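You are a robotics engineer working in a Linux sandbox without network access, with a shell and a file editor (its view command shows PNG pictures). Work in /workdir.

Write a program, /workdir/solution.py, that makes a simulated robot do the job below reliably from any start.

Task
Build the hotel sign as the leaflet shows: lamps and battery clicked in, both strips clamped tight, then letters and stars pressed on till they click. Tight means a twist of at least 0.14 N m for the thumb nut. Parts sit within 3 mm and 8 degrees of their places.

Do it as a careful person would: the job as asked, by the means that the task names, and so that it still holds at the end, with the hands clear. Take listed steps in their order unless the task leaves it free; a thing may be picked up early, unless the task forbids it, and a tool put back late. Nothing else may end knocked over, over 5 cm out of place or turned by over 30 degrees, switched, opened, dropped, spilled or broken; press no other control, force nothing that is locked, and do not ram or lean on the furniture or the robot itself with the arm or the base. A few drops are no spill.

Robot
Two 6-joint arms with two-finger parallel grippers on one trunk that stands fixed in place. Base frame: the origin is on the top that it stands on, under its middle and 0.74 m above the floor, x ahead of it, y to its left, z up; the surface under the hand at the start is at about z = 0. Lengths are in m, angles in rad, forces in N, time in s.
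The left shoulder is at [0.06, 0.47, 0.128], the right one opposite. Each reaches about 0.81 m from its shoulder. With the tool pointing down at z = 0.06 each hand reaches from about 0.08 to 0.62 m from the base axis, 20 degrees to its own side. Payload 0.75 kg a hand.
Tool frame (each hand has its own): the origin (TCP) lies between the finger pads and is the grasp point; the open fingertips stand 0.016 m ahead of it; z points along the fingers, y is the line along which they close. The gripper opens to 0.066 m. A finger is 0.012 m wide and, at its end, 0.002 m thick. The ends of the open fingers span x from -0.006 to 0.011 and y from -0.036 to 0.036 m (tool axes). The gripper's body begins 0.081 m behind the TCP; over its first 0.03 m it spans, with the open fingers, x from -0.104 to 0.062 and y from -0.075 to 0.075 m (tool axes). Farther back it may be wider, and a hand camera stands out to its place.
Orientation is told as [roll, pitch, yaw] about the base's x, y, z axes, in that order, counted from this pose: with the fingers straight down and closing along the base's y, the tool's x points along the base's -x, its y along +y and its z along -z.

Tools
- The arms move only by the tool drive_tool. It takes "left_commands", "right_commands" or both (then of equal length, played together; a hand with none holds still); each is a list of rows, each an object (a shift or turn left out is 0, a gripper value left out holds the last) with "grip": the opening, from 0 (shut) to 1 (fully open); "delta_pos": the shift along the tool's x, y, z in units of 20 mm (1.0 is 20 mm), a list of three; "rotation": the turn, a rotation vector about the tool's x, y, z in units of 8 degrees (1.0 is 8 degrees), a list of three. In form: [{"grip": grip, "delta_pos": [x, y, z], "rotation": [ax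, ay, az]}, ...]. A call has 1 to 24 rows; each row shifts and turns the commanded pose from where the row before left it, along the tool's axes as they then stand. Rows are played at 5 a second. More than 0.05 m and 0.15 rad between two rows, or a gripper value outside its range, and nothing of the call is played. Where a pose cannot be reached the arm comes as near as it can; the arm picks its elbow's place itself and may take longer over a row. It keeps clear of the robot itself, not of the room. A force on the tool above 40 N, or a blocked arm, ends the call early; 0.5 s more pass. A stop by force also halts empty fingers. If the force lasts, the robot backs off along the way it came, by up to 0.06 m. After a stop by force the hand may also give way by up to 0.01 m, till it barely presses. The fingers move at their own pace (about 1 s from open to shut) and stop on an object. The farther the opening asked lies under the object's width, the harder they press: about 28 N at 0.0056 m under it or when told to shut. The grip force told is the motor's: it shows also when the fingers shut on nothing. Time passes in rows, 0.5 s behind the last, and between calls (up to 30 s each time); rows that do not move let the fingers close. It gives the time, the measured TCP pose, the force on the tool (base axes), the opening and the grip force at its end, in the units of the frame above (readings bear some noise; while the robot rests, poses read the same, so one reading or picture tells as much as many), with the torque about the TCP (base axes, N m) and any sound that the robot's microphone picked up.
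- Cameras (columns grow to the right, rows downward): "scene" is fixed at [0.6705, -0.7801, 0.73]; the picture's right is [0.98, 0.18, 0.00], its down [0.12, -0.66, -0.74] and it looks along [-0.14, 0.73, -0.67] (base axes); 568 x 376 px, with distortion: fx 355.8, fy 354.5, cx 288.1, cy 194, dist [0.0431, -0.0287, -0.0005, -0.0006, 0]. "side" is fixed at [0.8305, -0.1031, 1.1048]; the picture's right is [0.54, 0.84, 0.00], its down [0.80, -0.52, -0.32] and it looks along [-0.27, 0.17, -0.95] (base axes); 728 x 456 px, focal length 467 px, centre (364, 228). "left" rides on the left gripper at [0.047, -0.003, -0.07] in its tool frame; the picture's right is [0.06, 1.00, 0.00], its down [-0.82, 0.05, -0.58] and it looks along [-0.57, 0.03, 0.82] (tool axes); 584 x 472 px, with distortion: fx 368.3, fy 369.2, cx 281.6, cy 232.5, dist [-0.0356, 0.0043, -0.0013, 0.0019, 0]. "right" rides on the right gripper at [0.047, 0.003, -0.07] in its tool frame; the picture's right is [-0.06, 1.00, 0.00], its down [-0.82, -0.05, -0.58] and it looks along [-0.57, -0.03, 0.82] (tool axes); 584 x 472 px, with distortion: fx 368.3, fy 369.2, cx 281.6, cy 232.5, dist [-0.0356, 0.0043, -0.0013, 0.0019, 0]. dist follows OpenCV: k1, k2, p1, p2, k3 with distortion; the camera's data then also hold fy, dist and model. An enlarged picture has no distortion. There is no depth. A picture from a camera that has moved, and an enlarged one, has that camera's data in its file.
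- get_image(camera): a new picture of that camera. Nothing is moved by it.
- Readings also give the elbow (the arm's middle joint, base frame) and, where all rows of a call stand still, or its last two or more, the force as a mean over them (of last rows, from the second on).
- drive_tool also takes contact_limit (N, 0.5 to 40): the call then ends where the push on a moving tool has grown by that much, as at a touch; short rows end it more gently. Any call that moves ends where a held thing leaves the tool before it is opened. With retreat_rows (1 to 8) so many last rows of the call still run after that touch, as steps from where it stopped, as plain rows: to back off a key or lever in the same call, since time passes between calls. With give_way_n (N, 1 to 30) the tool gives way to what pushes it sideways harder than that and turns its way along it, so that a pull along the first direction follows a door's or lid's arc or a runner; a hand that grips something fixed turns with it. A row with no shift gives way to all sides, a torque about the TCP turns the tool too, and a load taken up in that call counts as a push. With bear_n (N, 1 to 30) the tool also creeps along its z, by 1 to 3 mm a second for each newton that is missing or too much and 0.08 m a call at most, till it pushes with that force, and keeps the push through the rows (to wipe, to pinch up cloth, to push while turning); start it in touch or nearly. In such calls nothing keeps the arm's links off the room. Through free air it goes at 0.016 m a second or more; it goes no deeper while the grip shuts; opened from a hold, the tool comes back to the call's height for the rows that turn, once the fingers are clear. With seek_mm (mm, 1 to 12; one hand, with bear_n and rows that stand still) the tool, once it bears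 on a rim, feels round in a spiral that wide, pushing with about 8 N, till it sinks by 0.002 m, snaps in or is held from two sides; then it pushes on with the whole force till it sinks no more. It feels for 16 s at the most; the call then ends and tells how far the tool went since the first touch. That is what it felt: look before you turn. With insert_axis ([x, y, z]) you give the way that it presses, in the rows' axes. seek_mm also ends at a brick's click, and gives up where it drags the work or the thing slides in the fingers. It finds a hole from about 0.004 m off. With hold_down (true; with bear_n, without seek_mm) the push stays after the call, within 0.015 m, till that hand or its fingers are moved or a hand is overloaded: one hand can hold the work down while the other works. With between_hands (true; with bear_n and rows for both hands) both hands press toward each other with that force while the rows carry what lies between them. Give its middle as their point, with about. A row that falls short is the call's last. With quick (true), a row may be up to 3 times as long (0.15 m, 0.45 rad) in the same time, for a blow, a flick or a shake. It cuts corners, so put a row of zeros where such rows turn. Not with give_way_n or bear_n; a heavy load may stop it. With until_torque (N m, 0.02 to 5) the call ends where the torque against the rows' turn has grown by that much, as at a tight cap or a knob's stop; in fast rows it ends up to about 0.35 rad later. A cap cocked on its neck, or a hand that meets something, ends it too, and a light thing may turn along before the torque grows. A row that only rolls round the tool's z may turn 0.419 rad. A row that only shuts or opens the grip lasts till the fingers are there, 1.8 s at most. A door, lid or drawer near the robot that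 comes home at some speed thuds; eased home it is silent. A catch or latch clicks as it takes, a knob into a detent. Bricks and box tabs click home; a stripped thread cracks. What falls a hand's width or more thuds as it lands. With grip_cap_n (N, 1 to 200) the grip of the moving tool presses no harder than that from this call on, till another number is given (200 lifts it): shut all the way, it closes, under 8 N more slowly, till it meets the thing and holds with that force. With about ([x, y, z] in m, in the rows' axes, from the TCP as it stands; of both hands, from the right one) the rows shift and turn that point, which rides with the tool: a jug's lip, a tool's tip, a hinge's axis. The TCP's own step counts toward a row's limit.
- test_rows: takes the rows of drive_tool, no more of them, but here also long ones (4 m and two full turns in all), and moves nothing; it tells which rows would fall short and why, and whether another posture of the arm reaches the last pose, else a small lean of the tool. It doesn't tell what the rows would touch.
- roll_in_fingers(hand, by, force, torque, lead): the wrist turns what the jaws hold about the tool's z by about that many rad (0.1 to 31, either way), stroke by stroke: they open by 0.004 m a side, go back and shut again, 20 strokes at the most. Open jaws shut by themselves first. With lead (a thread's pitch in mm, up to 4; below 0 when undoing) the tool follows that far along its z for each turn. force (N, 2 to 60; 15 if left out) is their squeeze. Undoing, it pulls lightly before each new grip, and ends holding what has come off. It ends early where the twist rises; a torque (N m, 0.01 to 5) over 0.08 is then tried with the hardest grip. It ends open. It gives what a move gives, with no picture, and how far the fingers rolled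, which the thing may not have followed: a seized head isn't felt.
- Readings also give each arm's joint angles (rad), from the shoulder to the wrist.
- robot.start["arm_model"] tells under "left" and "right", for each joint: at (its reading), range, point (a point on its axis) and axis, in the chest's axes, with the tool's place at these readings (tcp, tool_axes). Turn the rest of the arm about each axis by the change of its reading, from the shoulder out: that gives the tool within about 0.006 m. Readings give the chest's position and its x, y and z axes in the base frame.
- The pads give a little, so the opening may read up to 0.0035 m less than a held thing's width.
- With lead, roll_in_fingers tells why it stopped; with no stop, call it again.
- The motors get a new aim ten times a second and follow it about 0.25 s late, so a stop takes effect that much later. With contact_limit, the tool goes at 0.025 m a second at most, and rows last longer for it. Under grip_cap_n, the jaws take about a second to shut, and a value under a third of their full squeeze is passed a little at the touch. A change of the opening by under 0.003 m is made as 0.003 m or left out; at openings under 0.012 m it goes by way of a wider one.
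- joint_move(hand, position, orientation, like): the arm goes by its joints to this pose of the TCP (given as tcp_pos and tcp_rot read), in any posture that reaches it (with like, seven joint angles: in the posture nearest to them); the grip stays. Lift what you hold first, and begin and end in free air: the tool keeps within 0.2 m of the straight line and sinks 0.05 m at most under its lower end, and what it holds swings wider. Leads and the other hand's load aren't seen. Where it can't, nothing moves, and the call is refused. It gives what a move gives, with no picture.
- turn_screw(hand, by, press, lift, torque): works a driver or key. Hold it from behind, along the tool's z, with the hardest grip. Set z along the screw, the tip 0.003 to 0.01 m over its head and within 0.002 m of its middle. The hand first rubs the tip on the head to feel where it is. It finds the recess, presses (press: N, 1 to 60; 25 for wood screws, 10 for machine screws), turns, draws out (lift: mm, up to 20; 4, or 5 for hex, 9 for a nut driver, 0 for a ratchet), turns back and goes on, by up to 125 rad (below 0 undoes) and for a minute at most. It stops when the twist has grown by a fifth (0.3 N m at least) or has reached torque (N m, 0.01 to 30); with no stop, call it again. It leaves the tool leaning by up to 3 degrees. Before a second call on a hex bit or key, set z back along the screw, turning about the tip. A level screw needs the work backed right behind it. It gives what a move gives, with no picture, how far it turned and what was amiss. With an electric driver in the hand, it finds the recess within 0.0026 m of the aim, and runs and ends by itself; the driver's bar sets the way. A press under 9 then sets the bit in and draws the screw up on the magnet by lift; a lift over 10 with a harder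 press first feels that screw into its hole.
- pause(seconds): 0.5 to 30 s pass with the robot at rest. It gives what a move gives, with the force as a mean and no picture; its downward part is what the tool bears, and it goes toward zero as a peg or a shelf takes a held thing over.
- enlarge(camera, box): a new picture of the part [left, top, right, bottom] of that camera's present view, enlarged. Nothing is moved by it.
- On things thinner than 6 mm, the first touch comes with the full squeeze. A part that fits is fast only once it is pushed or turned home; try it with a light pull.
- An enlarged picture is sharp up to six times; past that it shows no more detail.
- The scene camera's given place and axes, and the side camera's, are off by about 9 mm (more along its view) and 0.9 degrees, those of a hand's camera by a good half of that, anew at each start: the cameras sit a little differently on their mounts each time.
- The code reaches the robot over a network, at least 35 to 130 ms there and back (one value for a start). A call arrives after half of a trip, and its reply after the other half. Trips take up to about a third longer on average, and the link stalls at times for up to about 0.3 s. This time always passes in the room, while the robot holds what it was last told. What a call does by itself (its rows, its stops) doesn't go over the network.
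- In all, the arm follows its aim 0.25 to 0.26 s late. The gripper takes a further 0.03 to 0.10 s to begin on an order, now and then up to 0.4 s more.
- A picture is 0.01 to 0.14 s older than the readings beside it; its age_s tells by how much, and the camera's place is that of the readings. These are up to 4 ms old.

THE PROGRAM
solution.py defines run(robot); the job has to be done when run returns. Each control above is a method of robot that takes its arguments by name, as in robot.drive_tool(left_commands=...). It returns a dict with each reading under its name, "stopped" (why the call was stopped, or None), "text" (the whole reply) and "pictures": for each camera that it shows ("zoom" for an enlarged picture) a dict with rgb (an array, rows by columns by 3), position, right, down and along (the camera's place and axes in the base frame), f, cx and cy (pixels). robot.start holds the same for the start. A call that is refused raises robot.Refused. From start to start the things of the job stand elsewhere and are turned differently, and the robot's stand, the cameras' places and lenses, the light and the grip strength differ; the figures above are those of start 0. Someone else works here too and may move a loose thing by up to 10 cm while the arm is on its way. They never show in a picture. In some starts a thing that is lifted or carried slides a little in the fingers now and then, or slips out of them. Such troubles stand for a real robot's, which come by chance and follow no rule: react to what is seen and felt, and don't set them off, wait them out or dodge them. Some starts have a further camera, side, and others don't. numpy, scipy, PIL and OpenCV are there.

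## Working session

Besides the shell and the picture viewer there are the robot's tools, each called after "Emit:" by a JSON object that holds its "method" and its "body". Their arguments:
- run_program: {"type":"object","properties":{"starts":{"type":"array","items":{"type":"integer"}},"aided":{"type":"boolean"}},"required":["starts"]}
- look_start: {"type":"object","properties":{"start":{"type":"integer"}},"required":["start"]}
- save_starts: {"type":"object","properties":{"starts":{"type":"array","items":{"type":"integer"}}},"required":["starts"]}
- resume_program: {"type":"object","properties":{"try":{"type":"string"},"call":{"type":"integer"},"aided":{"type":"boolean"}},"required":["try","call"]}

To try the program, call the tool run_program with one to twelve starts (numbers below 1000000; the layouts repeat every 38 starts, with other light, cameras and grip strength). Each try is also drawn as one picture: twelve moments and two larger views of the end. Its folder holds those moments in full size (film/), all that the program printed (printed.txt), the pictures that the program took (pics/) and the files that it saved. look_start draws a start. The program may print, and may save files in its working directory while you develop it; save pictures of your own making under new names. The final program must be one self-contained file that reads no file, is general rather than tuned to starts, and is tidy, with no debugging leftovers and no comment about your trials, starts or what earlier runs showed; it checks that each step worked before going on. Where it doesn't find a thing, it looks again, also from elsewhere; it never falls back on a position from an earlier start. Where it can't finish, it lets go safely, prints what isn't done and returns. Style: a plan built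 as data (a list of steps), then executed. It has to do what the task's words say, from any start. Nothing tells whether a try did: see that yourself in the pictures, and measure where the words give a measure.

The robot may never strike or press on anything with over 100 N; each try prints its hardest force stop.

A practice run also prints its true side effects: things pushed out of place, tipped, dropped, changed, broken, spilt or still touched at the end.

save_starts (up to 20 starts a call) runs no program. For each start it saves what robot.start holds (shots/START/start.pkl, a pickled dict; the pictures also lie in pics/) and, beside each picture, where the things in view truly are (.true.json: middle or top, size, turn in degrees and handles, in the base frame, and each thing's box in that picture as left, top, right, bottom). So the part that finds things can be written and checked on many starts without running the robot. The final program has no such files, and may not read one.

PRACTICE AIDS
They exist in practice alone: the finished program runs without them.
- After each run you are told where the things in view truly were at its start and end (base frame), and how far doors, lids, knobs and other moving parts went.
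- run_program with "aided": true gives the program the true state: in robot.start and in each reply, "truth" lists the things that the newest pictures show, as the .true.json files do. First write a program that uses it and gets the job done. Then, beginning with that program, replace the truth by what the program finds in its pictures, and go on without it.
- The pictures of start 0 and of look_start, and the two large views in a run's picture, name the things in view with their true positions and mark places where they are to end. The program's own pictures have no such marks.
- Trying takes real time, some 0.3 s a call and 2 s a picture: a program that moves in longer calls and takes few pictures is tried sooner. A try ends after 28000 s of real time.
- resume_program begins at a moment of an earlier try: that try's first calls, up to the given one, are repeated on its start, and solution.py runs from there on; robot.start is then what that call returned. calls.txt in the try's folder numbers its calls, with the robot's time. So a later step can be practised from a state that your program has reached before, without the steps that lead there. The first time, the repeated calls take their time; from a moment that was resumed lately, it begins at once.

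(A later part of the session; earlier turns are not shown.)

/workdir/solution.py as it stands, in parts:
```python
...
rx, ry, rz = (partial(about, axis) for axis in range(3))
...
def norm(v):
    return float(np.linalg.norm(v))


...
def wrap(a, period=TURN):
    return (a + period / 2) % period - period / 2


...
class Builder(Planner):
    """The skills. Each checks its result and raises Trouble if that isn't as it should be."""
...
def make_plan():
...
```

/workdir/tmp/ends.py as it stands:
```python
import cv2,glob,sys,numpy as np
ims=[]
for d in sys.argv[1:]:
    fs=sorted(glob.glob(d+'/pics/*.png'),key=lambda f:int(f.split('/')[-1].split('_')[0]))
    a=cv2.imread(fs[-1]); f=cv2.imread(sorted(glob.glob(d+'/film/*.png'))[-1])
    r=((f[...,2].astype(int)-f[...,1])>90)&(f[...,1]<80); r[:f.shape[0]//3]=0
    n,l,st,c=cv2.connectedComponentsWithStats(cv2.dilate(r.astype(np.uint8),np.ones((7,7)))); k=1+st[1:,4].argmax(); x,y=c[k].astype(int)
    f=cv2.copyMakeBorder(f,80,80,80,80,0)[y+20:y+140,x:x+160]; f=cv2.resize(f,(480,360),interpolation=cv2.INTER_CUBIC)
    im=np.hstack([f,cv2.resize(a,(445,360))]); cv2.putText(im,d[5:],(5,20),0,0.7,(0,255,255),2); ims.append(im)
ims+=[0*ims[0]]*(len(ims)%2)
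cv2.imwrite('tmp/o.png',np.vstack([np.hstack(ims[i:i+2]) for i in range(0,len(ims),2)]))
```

View /workdir/tmp/o.png

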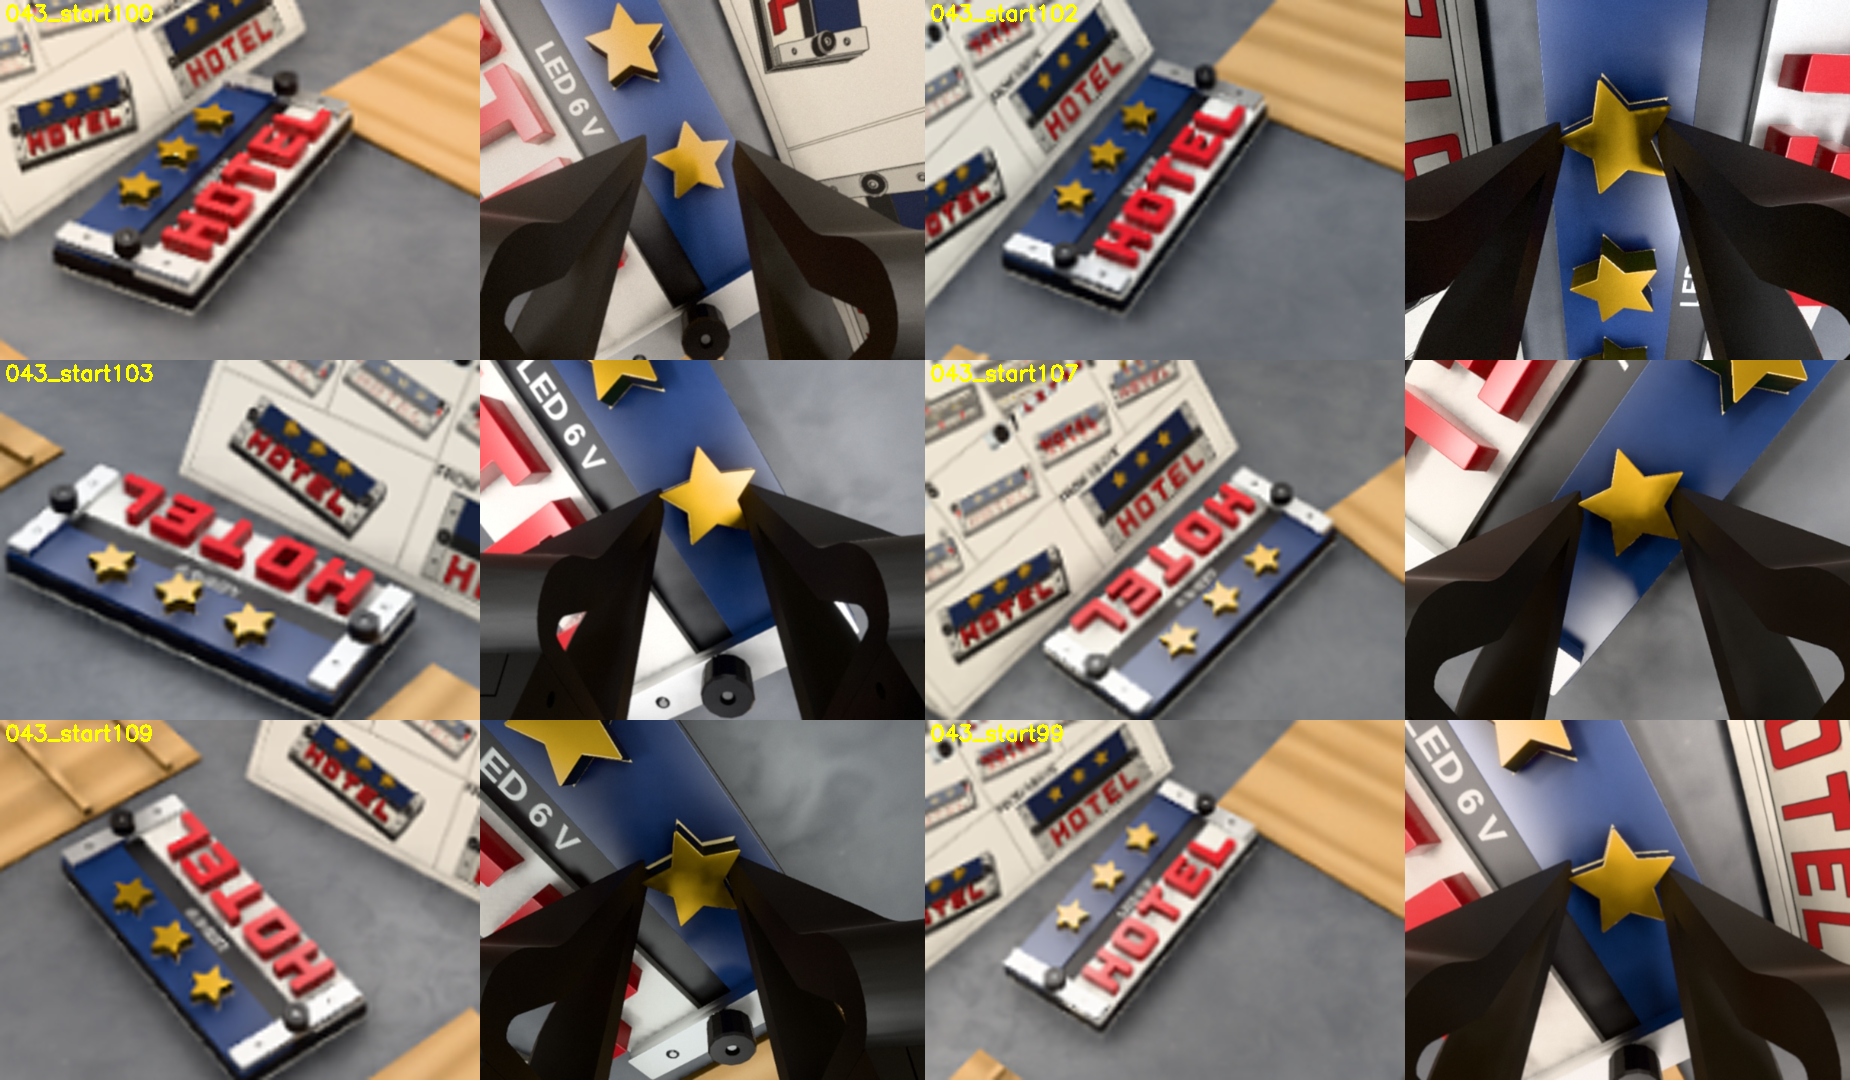

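Emit:
{"method": "run_program", "body": {"starts": [114,116,117,118,119,120]}}

```text
start 114: the program ran to its end; ended at 1524 s after 1165 calls; force stops 0; side effects: none; picture: runs/044_start114/film.png
truly, at the start (base frame, m): light box case middle [0.547, 0.026, 0.024], turned 162.0 degrees; letter strip middle [0.53, -0.343, 0.022], turned 180.0 degrees; star strip middle [0.53, -0.425, 0.022], turned 180.0 degrees; clamp bar middle [0.46, -0.279, 0.02], turned 90.0 degrees; clamp bar middle [0.46, -0.227, 0.02], turned 90.0 degrees; lamp module middle [0.469, 0.162, 0.01], turned -167.0 degrees; lamp module middle [0.35, 0.291, 0.007], turned -51.0 degrees; lamp module middle [0.504, 0.389, 0.013], turned -68.0 degrees; lamp module middle [0.342, 0.385, 0.007], turned 113.0 degrees; battery pack middle [0.585, -0.255, 0.014], turned 90.0 degrees; thumb nut middle [0.65, -0.28, 0.013], turned 90.0 degrees; thumb nut middle [0.65, -0.228, 0.013], turned 90.0 degrees; h-shaped letter middle [0.628, 0.43, 0.011], turned -15.0 degrees; o-shaped letter middle [0.683, 0.167, 0.011], turned 69.0 degrees; t-shaped letter middle [0.588, 0.37, 0.013], turned 90.0 degrees; e-shaped letter middle [0.57, 0.177, 0.013], turned -61.0 degrees
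truly, at the end (base frame, m): light box case middle [0.455, 0.003, 0.024], turned -96.0 degrees; letter strip middle [0.421, 0.007, 0.028], turned -96.0 degrees; star strip middle [0.49, -0.001, 0.028], turned -96.0 degrees; clamp bar middle [0.469, 0.133, 0.031], turned 84.0 degrees; clamp bar middle [0.443, -0.127, 0.031], turned -96.0 degrees; lamp module middle [0.493, 0.029, 0.013], turned -96.0 degrees; lamp module middle [0.42, 0.007, 0.013], turned -96.0 degrees; lamp module middle [0.428, 0.082, 0.013], turned 84.0 degrees; lamp module middle [0.413, -0.069, 0.013], turned 84.0 degrees; battery pack middle [0.484, -0.062, 0.014], turned 84.0 degrees; thumb nut middle [0.469, 0.133, 0.042], turned 173.0 degrees; thumb nut middle [0.442, -0.127, 0.042], turned 26.0 degrees; h-shaped letter middle [0.43, 0.099, 0.034], turned 84.0 degrees; o-shaped letter middle [0.426, 0.053, 0.034], turned -96.0 degrees; t-shaped letter middle [0.421, 0.007, 0.034], turned -96.0 degrees; e-shaped letter middle [0.416, -0.039, 0.034], turned -95.0 degrees
The thumb nut is tight; the wrist read a twist of 0.33 N m.
The thumb nut is tight; the wrist read a twist of 0.35 N m.
press on the star: the star has slipped
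The sign is built.

start 116: the program ran to its end; ended at 1366 s after 1035 calls; force stops 0; side effects: none; picture: runs/044_start116/film.png
truly, at the start (base frame, m): light box case middle [0.54, -0.031, 0.024], turned -16.0 degrees; letter strip middle [0.53, -0.393, 0.022], turned 180.0 degrees; star strip middle [0.53, -0.475, 0.022], turned 180.0 degrees; clamp bar middle [0.46, -0.329, 0.02], turned 90.0 degrees; clamp bar middle [0.4, -0.276, 0.017], turned -89.0 degrees; lamp module middle [0.386, 0.148, 0.013], turned 179.0 degrees; lamp module middle [0.342, 0.288, 0.007], turned 169.0 degrees; lamp module middle [0.416, 0.247, 0.013], turned 55.0 degrees; lamp module middle [0.357, 0.353, 0.007], turned -15.0 degrees; battery pack middle [0.557, -0.306, 0.014], turned -101.0 degrees; thumb nut middle [0.65, -0.33, 0.013], turned 90.0 degrees; thumb nut middle [0.65, -0.278, 0.013], turned 90.0 degrees; h-shaped letter middle [0.567, 0.245, 0.013], turned 90.0 degrees; o-shaped letter middle [0.65, 0.191, 0.013], turned -94.0 degrees; t-shaped letter middle [0.629, 0.315, 0.013], turned 1.0 degrees; e-shaped letter middle [0.549, 0.111, 0.011], turned -90.0 degrees
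truly, at the end (base frame, m): light box case middle [0.398, -0.032, 0.024], turned -101.0 degrees; letter strip middle [0.364, -0.026, 0.028], turned -100.0 degrees; star strip middle [0.432, -0.039, 0.028], turned -101.0 degrees; clamp bar middle [0.422, 0.097, 0.031], turned -101.0 degrees; clamp bar middle [0.373, -0.161, 0.031], turned -101.0 degrees; lamp module middle [0.377, 0.049, 0.013], turned -101.0 degrees; lamp module middle [0.363, -0.025, 0.013], turned -100.0 degrees; lamp module middle [0.349, -0.1, 0.013], turned 79.0 degrees; lamp module middle [0.437, -0.009, 0.013], turned 79.0 degrees; battery pack middle [0.42, -0.099, 0.014], turned -101.0 degrees; thumb nut middle [0.422, 0.097, 0.042], turned 103.0 degrees; thumb nut middle [0.374, -0.16, 0.042], turned -73.0 degrees; h-shaped letter middle [0.38, 0.065, 0.034], turned 80.0 degrees; o-shaped letter middle [0.372, 0.02, 0.034], turned -100.0 degrees; t-shaped letter middle [0.364, -0.026, 0.034], turned -100.0 degrees; e-shaped letter middle [0.355, -0.071, 0.034], turned -101.0 degrees
The thumb nut is tight; the wrist read a twist of 0.39 N m.
The thumb nut is tight; the wrist read a twist of 0.40 N m.
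press on the star: the star has slipped
The sign is built.

start 117: the program ran to its end; ended at 1348 s after 967 calls; force stops 1, the hardest at 40 N; side effects: none; picture: runs/044_start117/film.png
truly, at the start (base frame, m): light box case middle [0.424, -0.127, 0.024], turned -106.0 degrees; letter strip middle [0.48, -0.443, 0.022], turned 180.0 degrees; star strip middle [0.48, -0.525, 0.022], turned 180.0 degrees; clamp bar middle [0.41, -0.379, 0.02], turned 90.0 degrees; clamp bar middle [0.41, -0.327, 0.02], turned 90.0 degrees; lamp module middle [0.448, 0.153, 0.013], turned -6.0 degrees; lamp module middle [0.324, 0.314, 0.01], turned -88.0 degrees; lamp module middle [0.429, 0.33, 0.01], turned -172.0 degrees; lamp module middle [0.352, 0.264, 0.013], turned -165.0 degrees; battery pack middle [0.535, -0.355, 0.014], turned 90.0 degrees; thumb nut middle [0.582, -0.386, 0.013], turned 121.0 degrees; thumb nut middle [0.6, -0.328, 0.013], turned 90.0 degrees; h-shaped letter middle [0.517, 0.195, 0.013], turned 90.0 degrees; o-shaped letter middle [0.588, 0.136, 0.013], turned -97.0 degrees; t-shaped letter middle [0.586, 0.302, 0.013], turned 69.0 degrees; e-shaped letter middle [0.348, 0.139, 0.013], turned 125.0 degrees
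truly, at the end (base frame, m): light box case middle [0.363, -0.079, 0.024], turned -86.0 degrees; letter strip middle [0.329, -0.082, 0.028], turned -86.0 degrees; star strip middle [0.399, -0.077, 0.028], turned -86.0 degrees; clamp bar middle [0.353, 0.052, 0.031], turned 95.0 degrees; clamp bar middle [0.373, -0.21, 0.031], turned -86.0 degrees; lamp module middle [0.396, -0.046, 0.013], turned -86.0 degrees; lamp module middle [0.334, -0.157, 0.013], turned 94.0 degrees; lamp module middle [0.328, -0.082, 0.013], turned -86.0 degrees; lamp module middle [0.322, -0.006, 0.013], turned -85.0 degrees; battery pack middle [0.403, -0.138, 0.014], turned -85.0 degrees; thumb nut middle [0.353, 0.052, 0.042], turned -96.0 degrees; thumb nut middle [0.373, -0.21, 0.042], turned -24.0 degrees; h-shaped letter middle [0.322, 0.01, 0.034], turned 95.0 degrees; o-shaped letter middle [0.325, -0.036, 0.034], turned -86.0 degrees; t-shaped letter middle [0.329, -0.082, 0.034], turned -85.0 degrees; e-shaped letter middle [0.332, -0.127, 0.034], turned -86.0 degrees
The thumb nut is tight; the wrist read a twist of 0.31 N m.
The thumb nut is tight; the wrist read a twist of 0.35 N m.
The sign is built.

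start 118: the program ran to its end; ended at 1481 s after 1132 calls; force stops 1, the hardest at 40 N; side effects: none; picture: runs/044_start118/film.png
truly, at the start (base frame, m): light box case middle [0.529, -0.056, 0.024], turned 153.0 degrees; letter strip middle [0.536, -0.339, 0.022], turned -179.0 degrees; star strip middle [0.538, -0.421, 0.022], turned -179.0 degrees; clamp bar middle [0.458, -0.267, 0.02], turned 85.0 degrees; clamp bar middle [0.464, -0.224, 0.02], turned 91.0 degrees; lamp module middle [0.417, 0.215, 0.013], turned 90.0 degrees; lamp module middle [0.344, 0.416, 0.007], turned 112.0 degrees; lamp module middle [0.368, 0.305, 0.01], turned -22.0 degrees; lamp module middle [0.428, 0.384, 0.013], turned -147.0 degrees; battery pack middle [0.59, -0.25, 0.014], turned 91.0 degrees; thumb nut middle [0.655, -0.274, 0.013], turned 91.0 degrees; thumb nut middle [0.654, -0.222, 0.013], turned 91.0 degrees; h-shaped letter middle [0.561, 0.302, 0.013], turned 99.0 degrees; o-shaped letter middle [0.624, 0.235, 0.013], turned 128.0 degrees; t-shaped letter middle [0.634, 0.411, 0.013], turned 33.0 degrees; e-shaped letter middle [0.549, 0.172, 0.013], turned 172.0 degrees
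truly, at the end (base frame, m): light box case middle [0.399, 0.011, 0.024], turned 100.0 degrees; letter strip middle [0.433, 0.016, 0.028], turned 100.0 degrees; star strip middle [0.365, 0.004, 0.028], turned 101.0 degrees; clamp bar middle [0.423, -0.118, 0.031], turned 100.0 degrees; clamp bar middle [0.376, 0.139, 0.031], turned 100.0 degrees; lamp module middle [0.419, 0.092, 0.013], turned 100.0 degrees; lamp module middle [0.433, 0.017, 0.013], turned 100.0 degrees; lamp module middle [0.37, -0.025, 0.013], turned 100.0 degrees; lamp module middle [0.447, -0.058, 0.013], turned -80.0 degrees; battery pack middle [0.353, 0.065, 0.014], turned 100.0 degrees; thumb nut middle [0.423, -0.118, 0.042], turned 168.0 degrees; thumb nut middle [0.375, 0.139, 0.042], turned 164.0 degrees; h-shaped letter middle [0.45, -0.074, 0.034], turned -80.0 degrees; o-shaped letter middle [0.441, -0.029, 0.034], turned 101.0 degrees; t-shaped letter middle [0.433, 0.016, 0.034], turned 101.0 degrees; e-shaped letter middle [0.425, 0.062, 0.034], turned 100.0 degrees
The thumb nut is tight; the wrist read a twist of 0.32 N m.
The thumb nut is tight; the wrist read a twist of 0.35 N m.
press on the L: the L has slipped
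The sign is built.

start 119: the program ran to its end; ended at 1397 s after 1021 calls; force stops 0; side effects: none; picture: runs/044_start119/film.png
truly, at the start (base frame, m): light box case middle [0.527, 0.02, 0.024], turned 21.0 degrees; letter strip middle [0.53, -0.343, 0.022], turned 180.0 degrees; star strip middle [0.53, -0.425, 0.022], turned 180.0 degrees; clamp bar middle [0.46, -0.279, 0.02], turned 90.0 degrees; clamp bar middle [0.46, -0.227, 0.02], turned 90.0 degrees; lamp module middle [0.378, 0.213, 0.012], turned -24.0 degrees; lamp module middle [0.342, 0.416, 0.007], turned 164.0 degrees; lamp module middle [0.431, 0.362, 0.013], turned -45.0 degrees; lamp module middle [0.464, 0.425, 0.011], turned 31.0 degrees; battery pack middle [0.574, -0.273, 0.014], turned 147.0 degrees; thumb nut middle [0.65, -0.28, 0.013], turned 90.0 degrees; thumb nut middle [0.65, -0.228, 0.013], turned 90.0 degrees; h-shaped letter middle [0.58, 0.308, 0.013], turned 106.0 degrees; o-shaped letter middle [0.672, 0.19, 0.013], turned -74.0 degrees; t-shaped letter middle [0.666, 0.376, 0.013], turned -146.0 degrees; e-shaped letter middle [0.483, 0.279, 0.013], turned 51.0 degrees
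truly, at the end (base frame, m): light box case middle [0.442, 0.009, 0.024], turned -104.0 degrees; letter strip middle [0.408, 0.018, 0.028], turned -104.0 degrees; star strip middle [0.477, 0.0, 0.028], turned -104.0 degrees; clamp bar middle [0.473, 0.136, 0.031], turned 76.0 degrees; clamp bar middle [0.41, -0.119, 0.031], turned -104.0 degrees; lamp module middle [0.426, 0.091, 0.013], turned 76.0 degrees; lamp module middle [0.483, 0.03, 0.013], turned -104.0 degrees; lamp module middle [0.408, 0.017, 0.013], turned -104.0 degrees; lamp module middle [0.39, -0.057, 0.013], turned 76.0 degrees; battery pack middle [0.461, -0.06, 0.014], turned -103.0 degrees; thumb nut middle [0.474, 0.136, 0.042], turned 138.0 degrees; thumb nut middle [0.411, -0.118, 0.042], turned 97.0 degrees; h-shaped letter middle [0.43, 0.107, 0.034], turned -104.0 degrees; o-shaped letter middle [0.419, 0.062, 0.034], turned -105.0 degrees; t-shaped letter middle [0.408, 0.018, 0.034], turned -104.0 degrees; e-shaped letter middle [0.397, -0.027, 0.034], turned -104.0 degrees
The thumb nut is tight; the wrist read a twist of 0.37 N m.
The thumb nut is tight; the wrist read a twist of 0.42 N m.
The sign is built.

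start 120: the program ran to its end; ended at 1242 s after 946 calls; force stops 0; side effects: none; picture: runs/044_start120/film.png
truly, at the start (base frame, m): light box case middle [0.561, -0.025, 0.024], turned 97.0 degrees; letter strip middle [0.53, -0.343, 0.022], turned 180.0 degrees; star strip middle [0.53, -0.425, 0.022], turned 180.0 degrees; clamp bar middle [0.433, -0.281, 0.018], turned -81.0 degrees; clamp bar middle [0.46, -0.227, 0.02], turned 90.0 degrees; lamp module middle [0.381, 0.205, 0.011], turned 130.0 degrees; lamp module middle [0.394, 0.327, 0.013], turned -62.0 degrees; lamp module middle [0.438, 0.417, 0.013], turned -73.0 degrees; lamp module middle [0.502, 0.43, 0.011], turned -117.0 degrees; battery pack middle [0.585, -0.255, 0.014], turned 90.0 degrees; thumb nut middle [0.675, -0.28, 0.013], turned 158.0 degrees; thumb nut middle [0.622, -0.271, 0.013], turned 89.0 degrees; h-shaped letter middle [0.571, 0.301, 0.013], turned 92.0 degrees; o-shaped letter middle [0.648, 0.224, 0.013], turned 92.0 degrees; t-shaped letter middle [0.63, 0.404, 0.013], turned 149.0 degrees; e-shaped letter middle [0.553, 0.202, 0.013], turned 115.0 degrees
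truly, at the end (base frame, m): light box case middle [0.41, 0.003, 0.024], turned 91.0 degrees; letter strip middle [0.446, 0.003, 0.028], turned 91.0 degrees; star strip middle [0.376, 0.003, 0.028], turned 91.0 degrees; clamp bar middle [0.408, 0.133, 0.031], turned -89.0 degrees; clamp bar middle [0.412, -0.128, 0.031], turned 91.0 degrees; lamp module middle [0.445, 0.004, 0.013], turned -89.0 degrees; lamp module middle [0.376, -0.028, 0.013], turned -89.0 degrees; lamp module middle [0.444, 0.08, 0.013], turned -89.0 degrees; lamp module middle [0.447, -0.072, 0.013], turned 91.0 degrees; battery pack middle [0.374, 0.064, 0.014], turned 91.0 degrees; thumb nut middle [0.408, 0.134, 0.042], turned -168.0 degrees; thumb nut middle [0.413, -0.128, 0.042], turned -174.0 degrees; h-shaped letter middle [0.448, -0.089, 0.034], turned -89.0 degrees; o-shaped letter middle [0.447, -0.043, 0.034], turned -89.0 degrees; t-shaped letter middle [0.446, 0.003, 0.034], turned 91.0 degrees; e-shaped letter middle [0.445, 0.049, 0.034], turned 91.0 degrees
The thumb nut is tight; the wrist read a twist of 0.32 N m.
The thumb nut is tight; the wrist read a twist of 0.36 N m.
press on the star: the star has slipped
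The sign is built.
```

```bash
cd /workdir; export PYTHONPATH=$PYTHONPATH:.:tmp; python3 tmp/ends.py runs/044_start*; cmp solution.py final_v20.py && echo same; ls runs/044_start114 | head; tail -3 runs/044_start114/calls.txt; grep -c -i snap runs/04[34]_start*/calls.txt
```

```text
same
calls.txt
film
film.png
pics
printed.txt
solution.py
1163 1518.1 s drive_tool
1164 1522.8 s drive_tool
1165 1523.6 s joint_move
runs/043_start100/calls.txt:0
runs/043_start102/calls.txt:0
runs/043_start103/calls.txt:0
runs/043_start107/calls.txt:0
runs/043_start109/calls.txt:0
runs/043_start99/calls.txt:0
runs/044_start114/calls.txt:0
runs/044_start116/calls.txt:0
runs/044_start117/calls.txt:0
runs/044_start118/calls.txt:0
runs/044_start119/calls.txt:0
runs/044_start120/calls.txt:0
```

View /workdir/tmp/o.png

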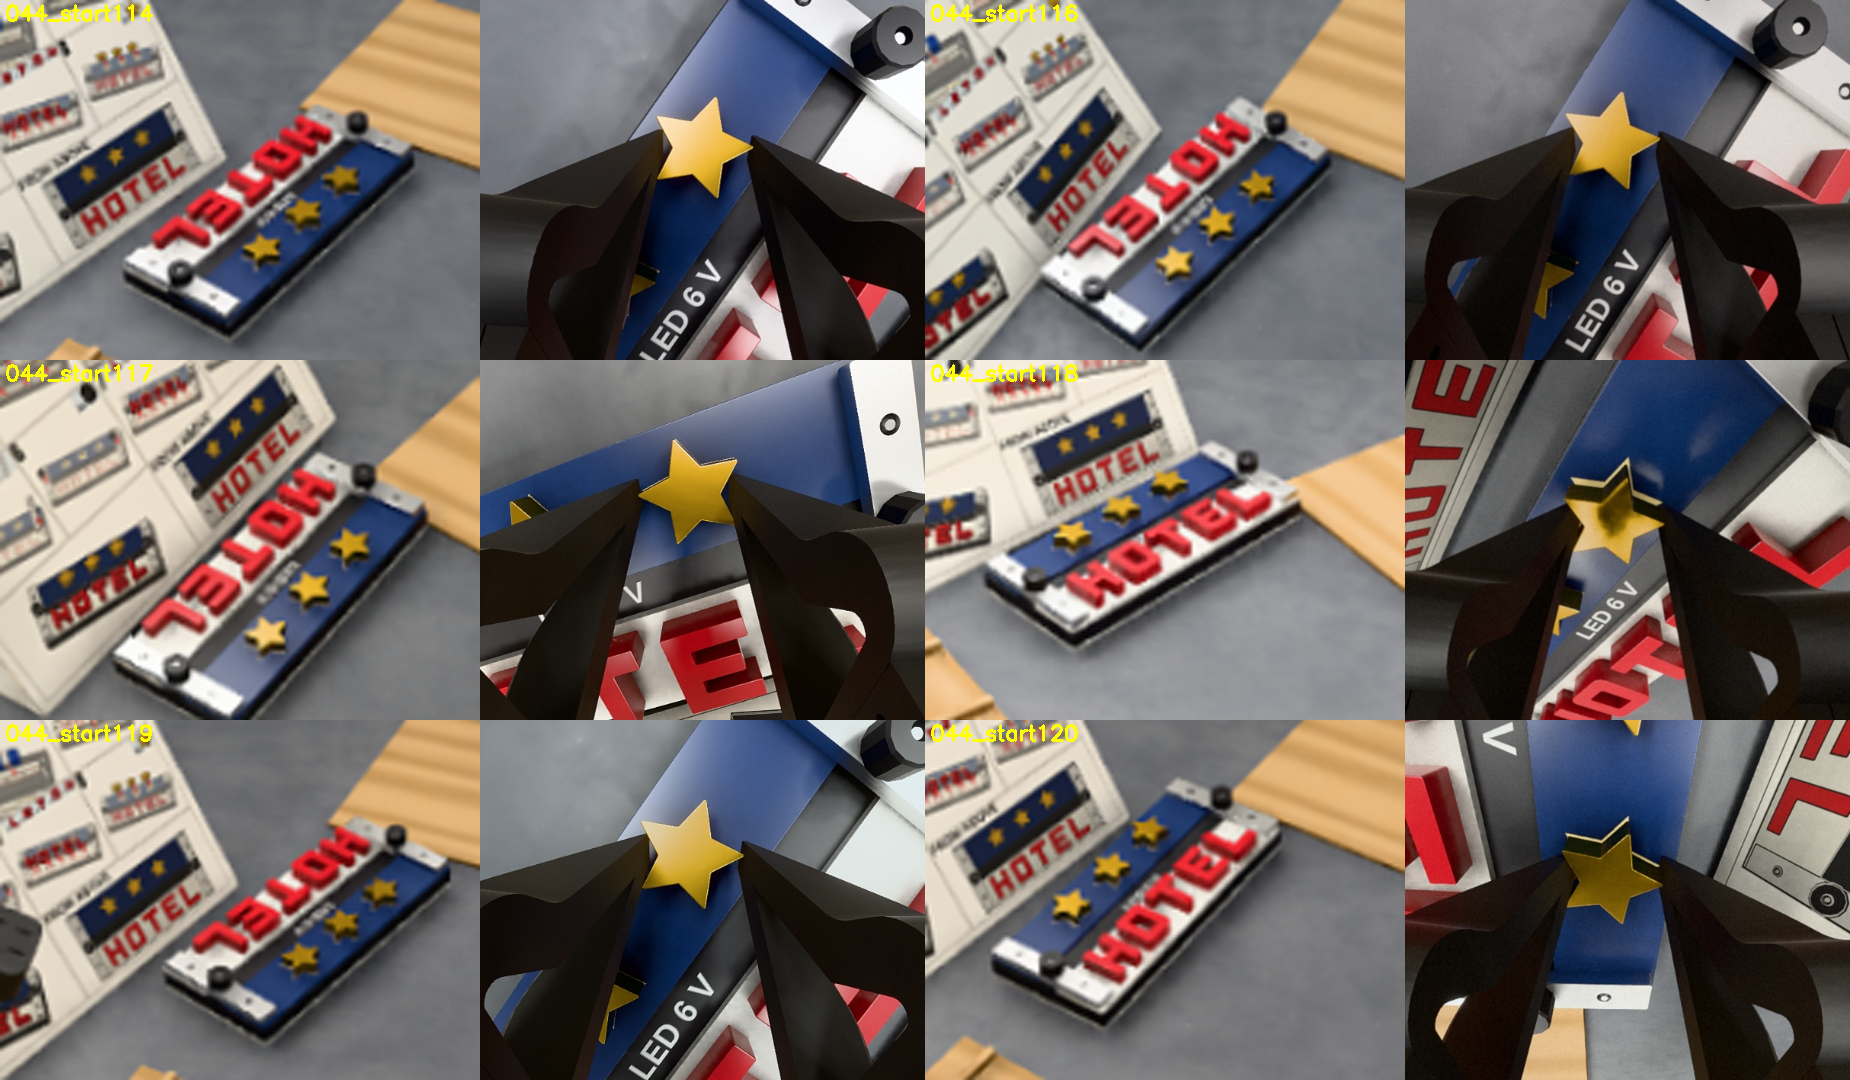

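```bash
cd /workdir; cat > tmp/meas.py <<'E'
import numpy as np, solution as S
# x y (mm) yaw: case; letter strip; star strip; 2 bars; 4 lamps; battery; 2 nuts; H O T E
D={
99:"397 -89 93;433 -87 93;363 -91 93;405 -219 94;389 42 -86;428 -11 -86;432 -86 -87;436 -162 -87;364 -121 -86;359 -29 93;405 -219 0;390 42 0;438 -179 -87;435 -133 -87;433 -87 93;430 -41 93",
100:"414 -75 105;448 -65 105;380 -83 105;447 -202 105;381 52 105;388 -113 105;448 -66 -75;429 8 105;467 -139 -75;364 -24 105;447 -201 0;381 52 0;472 -154 -75;460 -110 -75;448 -65 105;436 -21 105",
102:"413 -75 94;448 -72 94;378 -77 94;423 -205 94;404 56 -86;380 -107 -86;442 4 94;448 -72 -86;453 -148 94;374 -15 -86;423 -205 0;404 56 0;455 -163 94;451 -118 94;448 -72 94;445 -26 95",
103:"436 54 -81;401 48 -81;471 59 -81;457 -75 -81;417 183 -81;466 89 99;402 48 99;390 123 -81;414 -27 99;480 -2 99;416 183 0;457 -76 0;387 139 -81;394 93 -81;401 48 -81;409 3 -81",
107:"374 -92 -82;339 -97 -82;409 -87 -82;355 38 -81;392 -222 -82;350 -172 -82;328 -21 -82;404 -57 -81;339 -97 -81;417 -148 -81;393 -221 0;355 38 0;326 -6 98;333 -52 -82;339 -97 -82;346 -143 -82",
109:"506 -123 -92;470 -122 -92;540 -125 -92;500 -254 88;511 7 -92;467 -198 -92;470 -122 -92;473 -46 88;541 -94 88;538 -186 -92;511 8 0;500 -254 0;474 -30 88;472 -76 -92;470 -122 -92;468 -168 -92",
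114:"455 3 -96;421 7 -96;490 -1 -96;469 133 84;443 -127 -96;493 29 -96;420 7 -96;428 82 84;413 -69 84;484 -62 84;469 133 0;442 -127 0;430 99 84;426 53 -96;421 7 -96;416 -39 -95",
116:"398 -32 -101;364 -26 -100;432 -39 -101;422 97 -101;373 -161 -101;377 49 -101;363 -25 -100;349 -100 79;437 -9 79;420 -99 -101;422 97 0;374 -160 0;380 65 80;372 20 -100;364 -26 -100;355 -71 -101",
117:"363 -79 -86;329 -82 -86;399 -77 -86;353 52 95;373 -210 -86;396 -46 -86;334 -157 94;328 -82 -86;322 -6 -85;403 -138 -85;353 52 0;373 -210 0;322 10 95;325 -36 -86;329 -82 -85;332 -127 -86",
118:"399 11 100;433 16 100;365 4 101;423 -118 100;376 139 100;419 92 100;433 17 100;370 -25 100;447 -58 -80;353 65 100;423 -118 0;375 139 0;450 -74 -80;441 -29 101;433 16 101;425 62 100",
119:"442 9 -104;408 18 -104;477 0 -104;473 136 76;410 -119 -104;426 91 76;483 30 -104;408 17 -104;390 -57 76;461 -60 -103;474 136 0;411 -118 0;430 107 -104;419 62 -105;408 18 -104;397 -27 -104",
120:"410 3 91;446 3 91;376 3 91;408 133 -89;412 -128 91;445 4 -89;376 -28 -89;444 80 -89;447 -72 91;374 64 91;408 134 0;413 -128 0;448 -89 -89;447 -43 -89;446 3 91;445 49 91"}
kinds=["letter strip","star strip","bar","bar"]+["lamp"]*4+["battery","nut","nut","H","O","T","E"]
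seats={}
for st in S.make_plan():
    if st.skill in (S.Builder.click,S.Builder.lay): seats.setdefault(st.arguments[0],[]).append(st.arguments[1][:2,3]*1000)
for k,t in D.items():
    a=np.array([r.split() for r in t.split(';')],float); c=a[0]; R=S.rz(np.radians(c[2]))[:2,:2]
    d=[min(np.linalg.norm((p[:2]-c[:2])@R-s) for s in seats[n]) for n,p in zip(kinds,a[1:])]
    y=[abs(S.wrap(p[2]-c[2],360 if n in "TE" else 180)) for n,p in zip(kinds,a[1:]) if n!="nut"]
    print(k,"worst offset %.1f mm, worst turn %.0f deg"%(max(d),max(y)))
E
PYTHONPATH=$PYTHONPATH:. python3 tmp/meas.py; cmp solution.py runs/044_start120/solution.py && echo "final file = last run"
```

```text
99 worst offset 1.4 mm, worst turn 1 deg
100 worst offset 1.1 mm, worst turn 0 deg
102 worst offset 1.5 mm, worst turn 1 deg
103 worst offset 1.5 mm, worst turn 0 deg
107 worst offset 1.1 mm, worst turn 1 deg
109 worst offset 1.4 mm, worst turn 0 deg
114 worst offset 1.7 mm, worst turn 1 deg
116 worst offset 1.2 mm, worst turn 1 deg
117 worst offset 1.2 mm, worst turn 1 deg
118 worst offset 1.6 mm, worst turn 1 deg
119 worst offset 1.2 mm, worst turn 1 deg
120 worst offset 1.5 mm, worst turn 0 deg
final file = last run
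```

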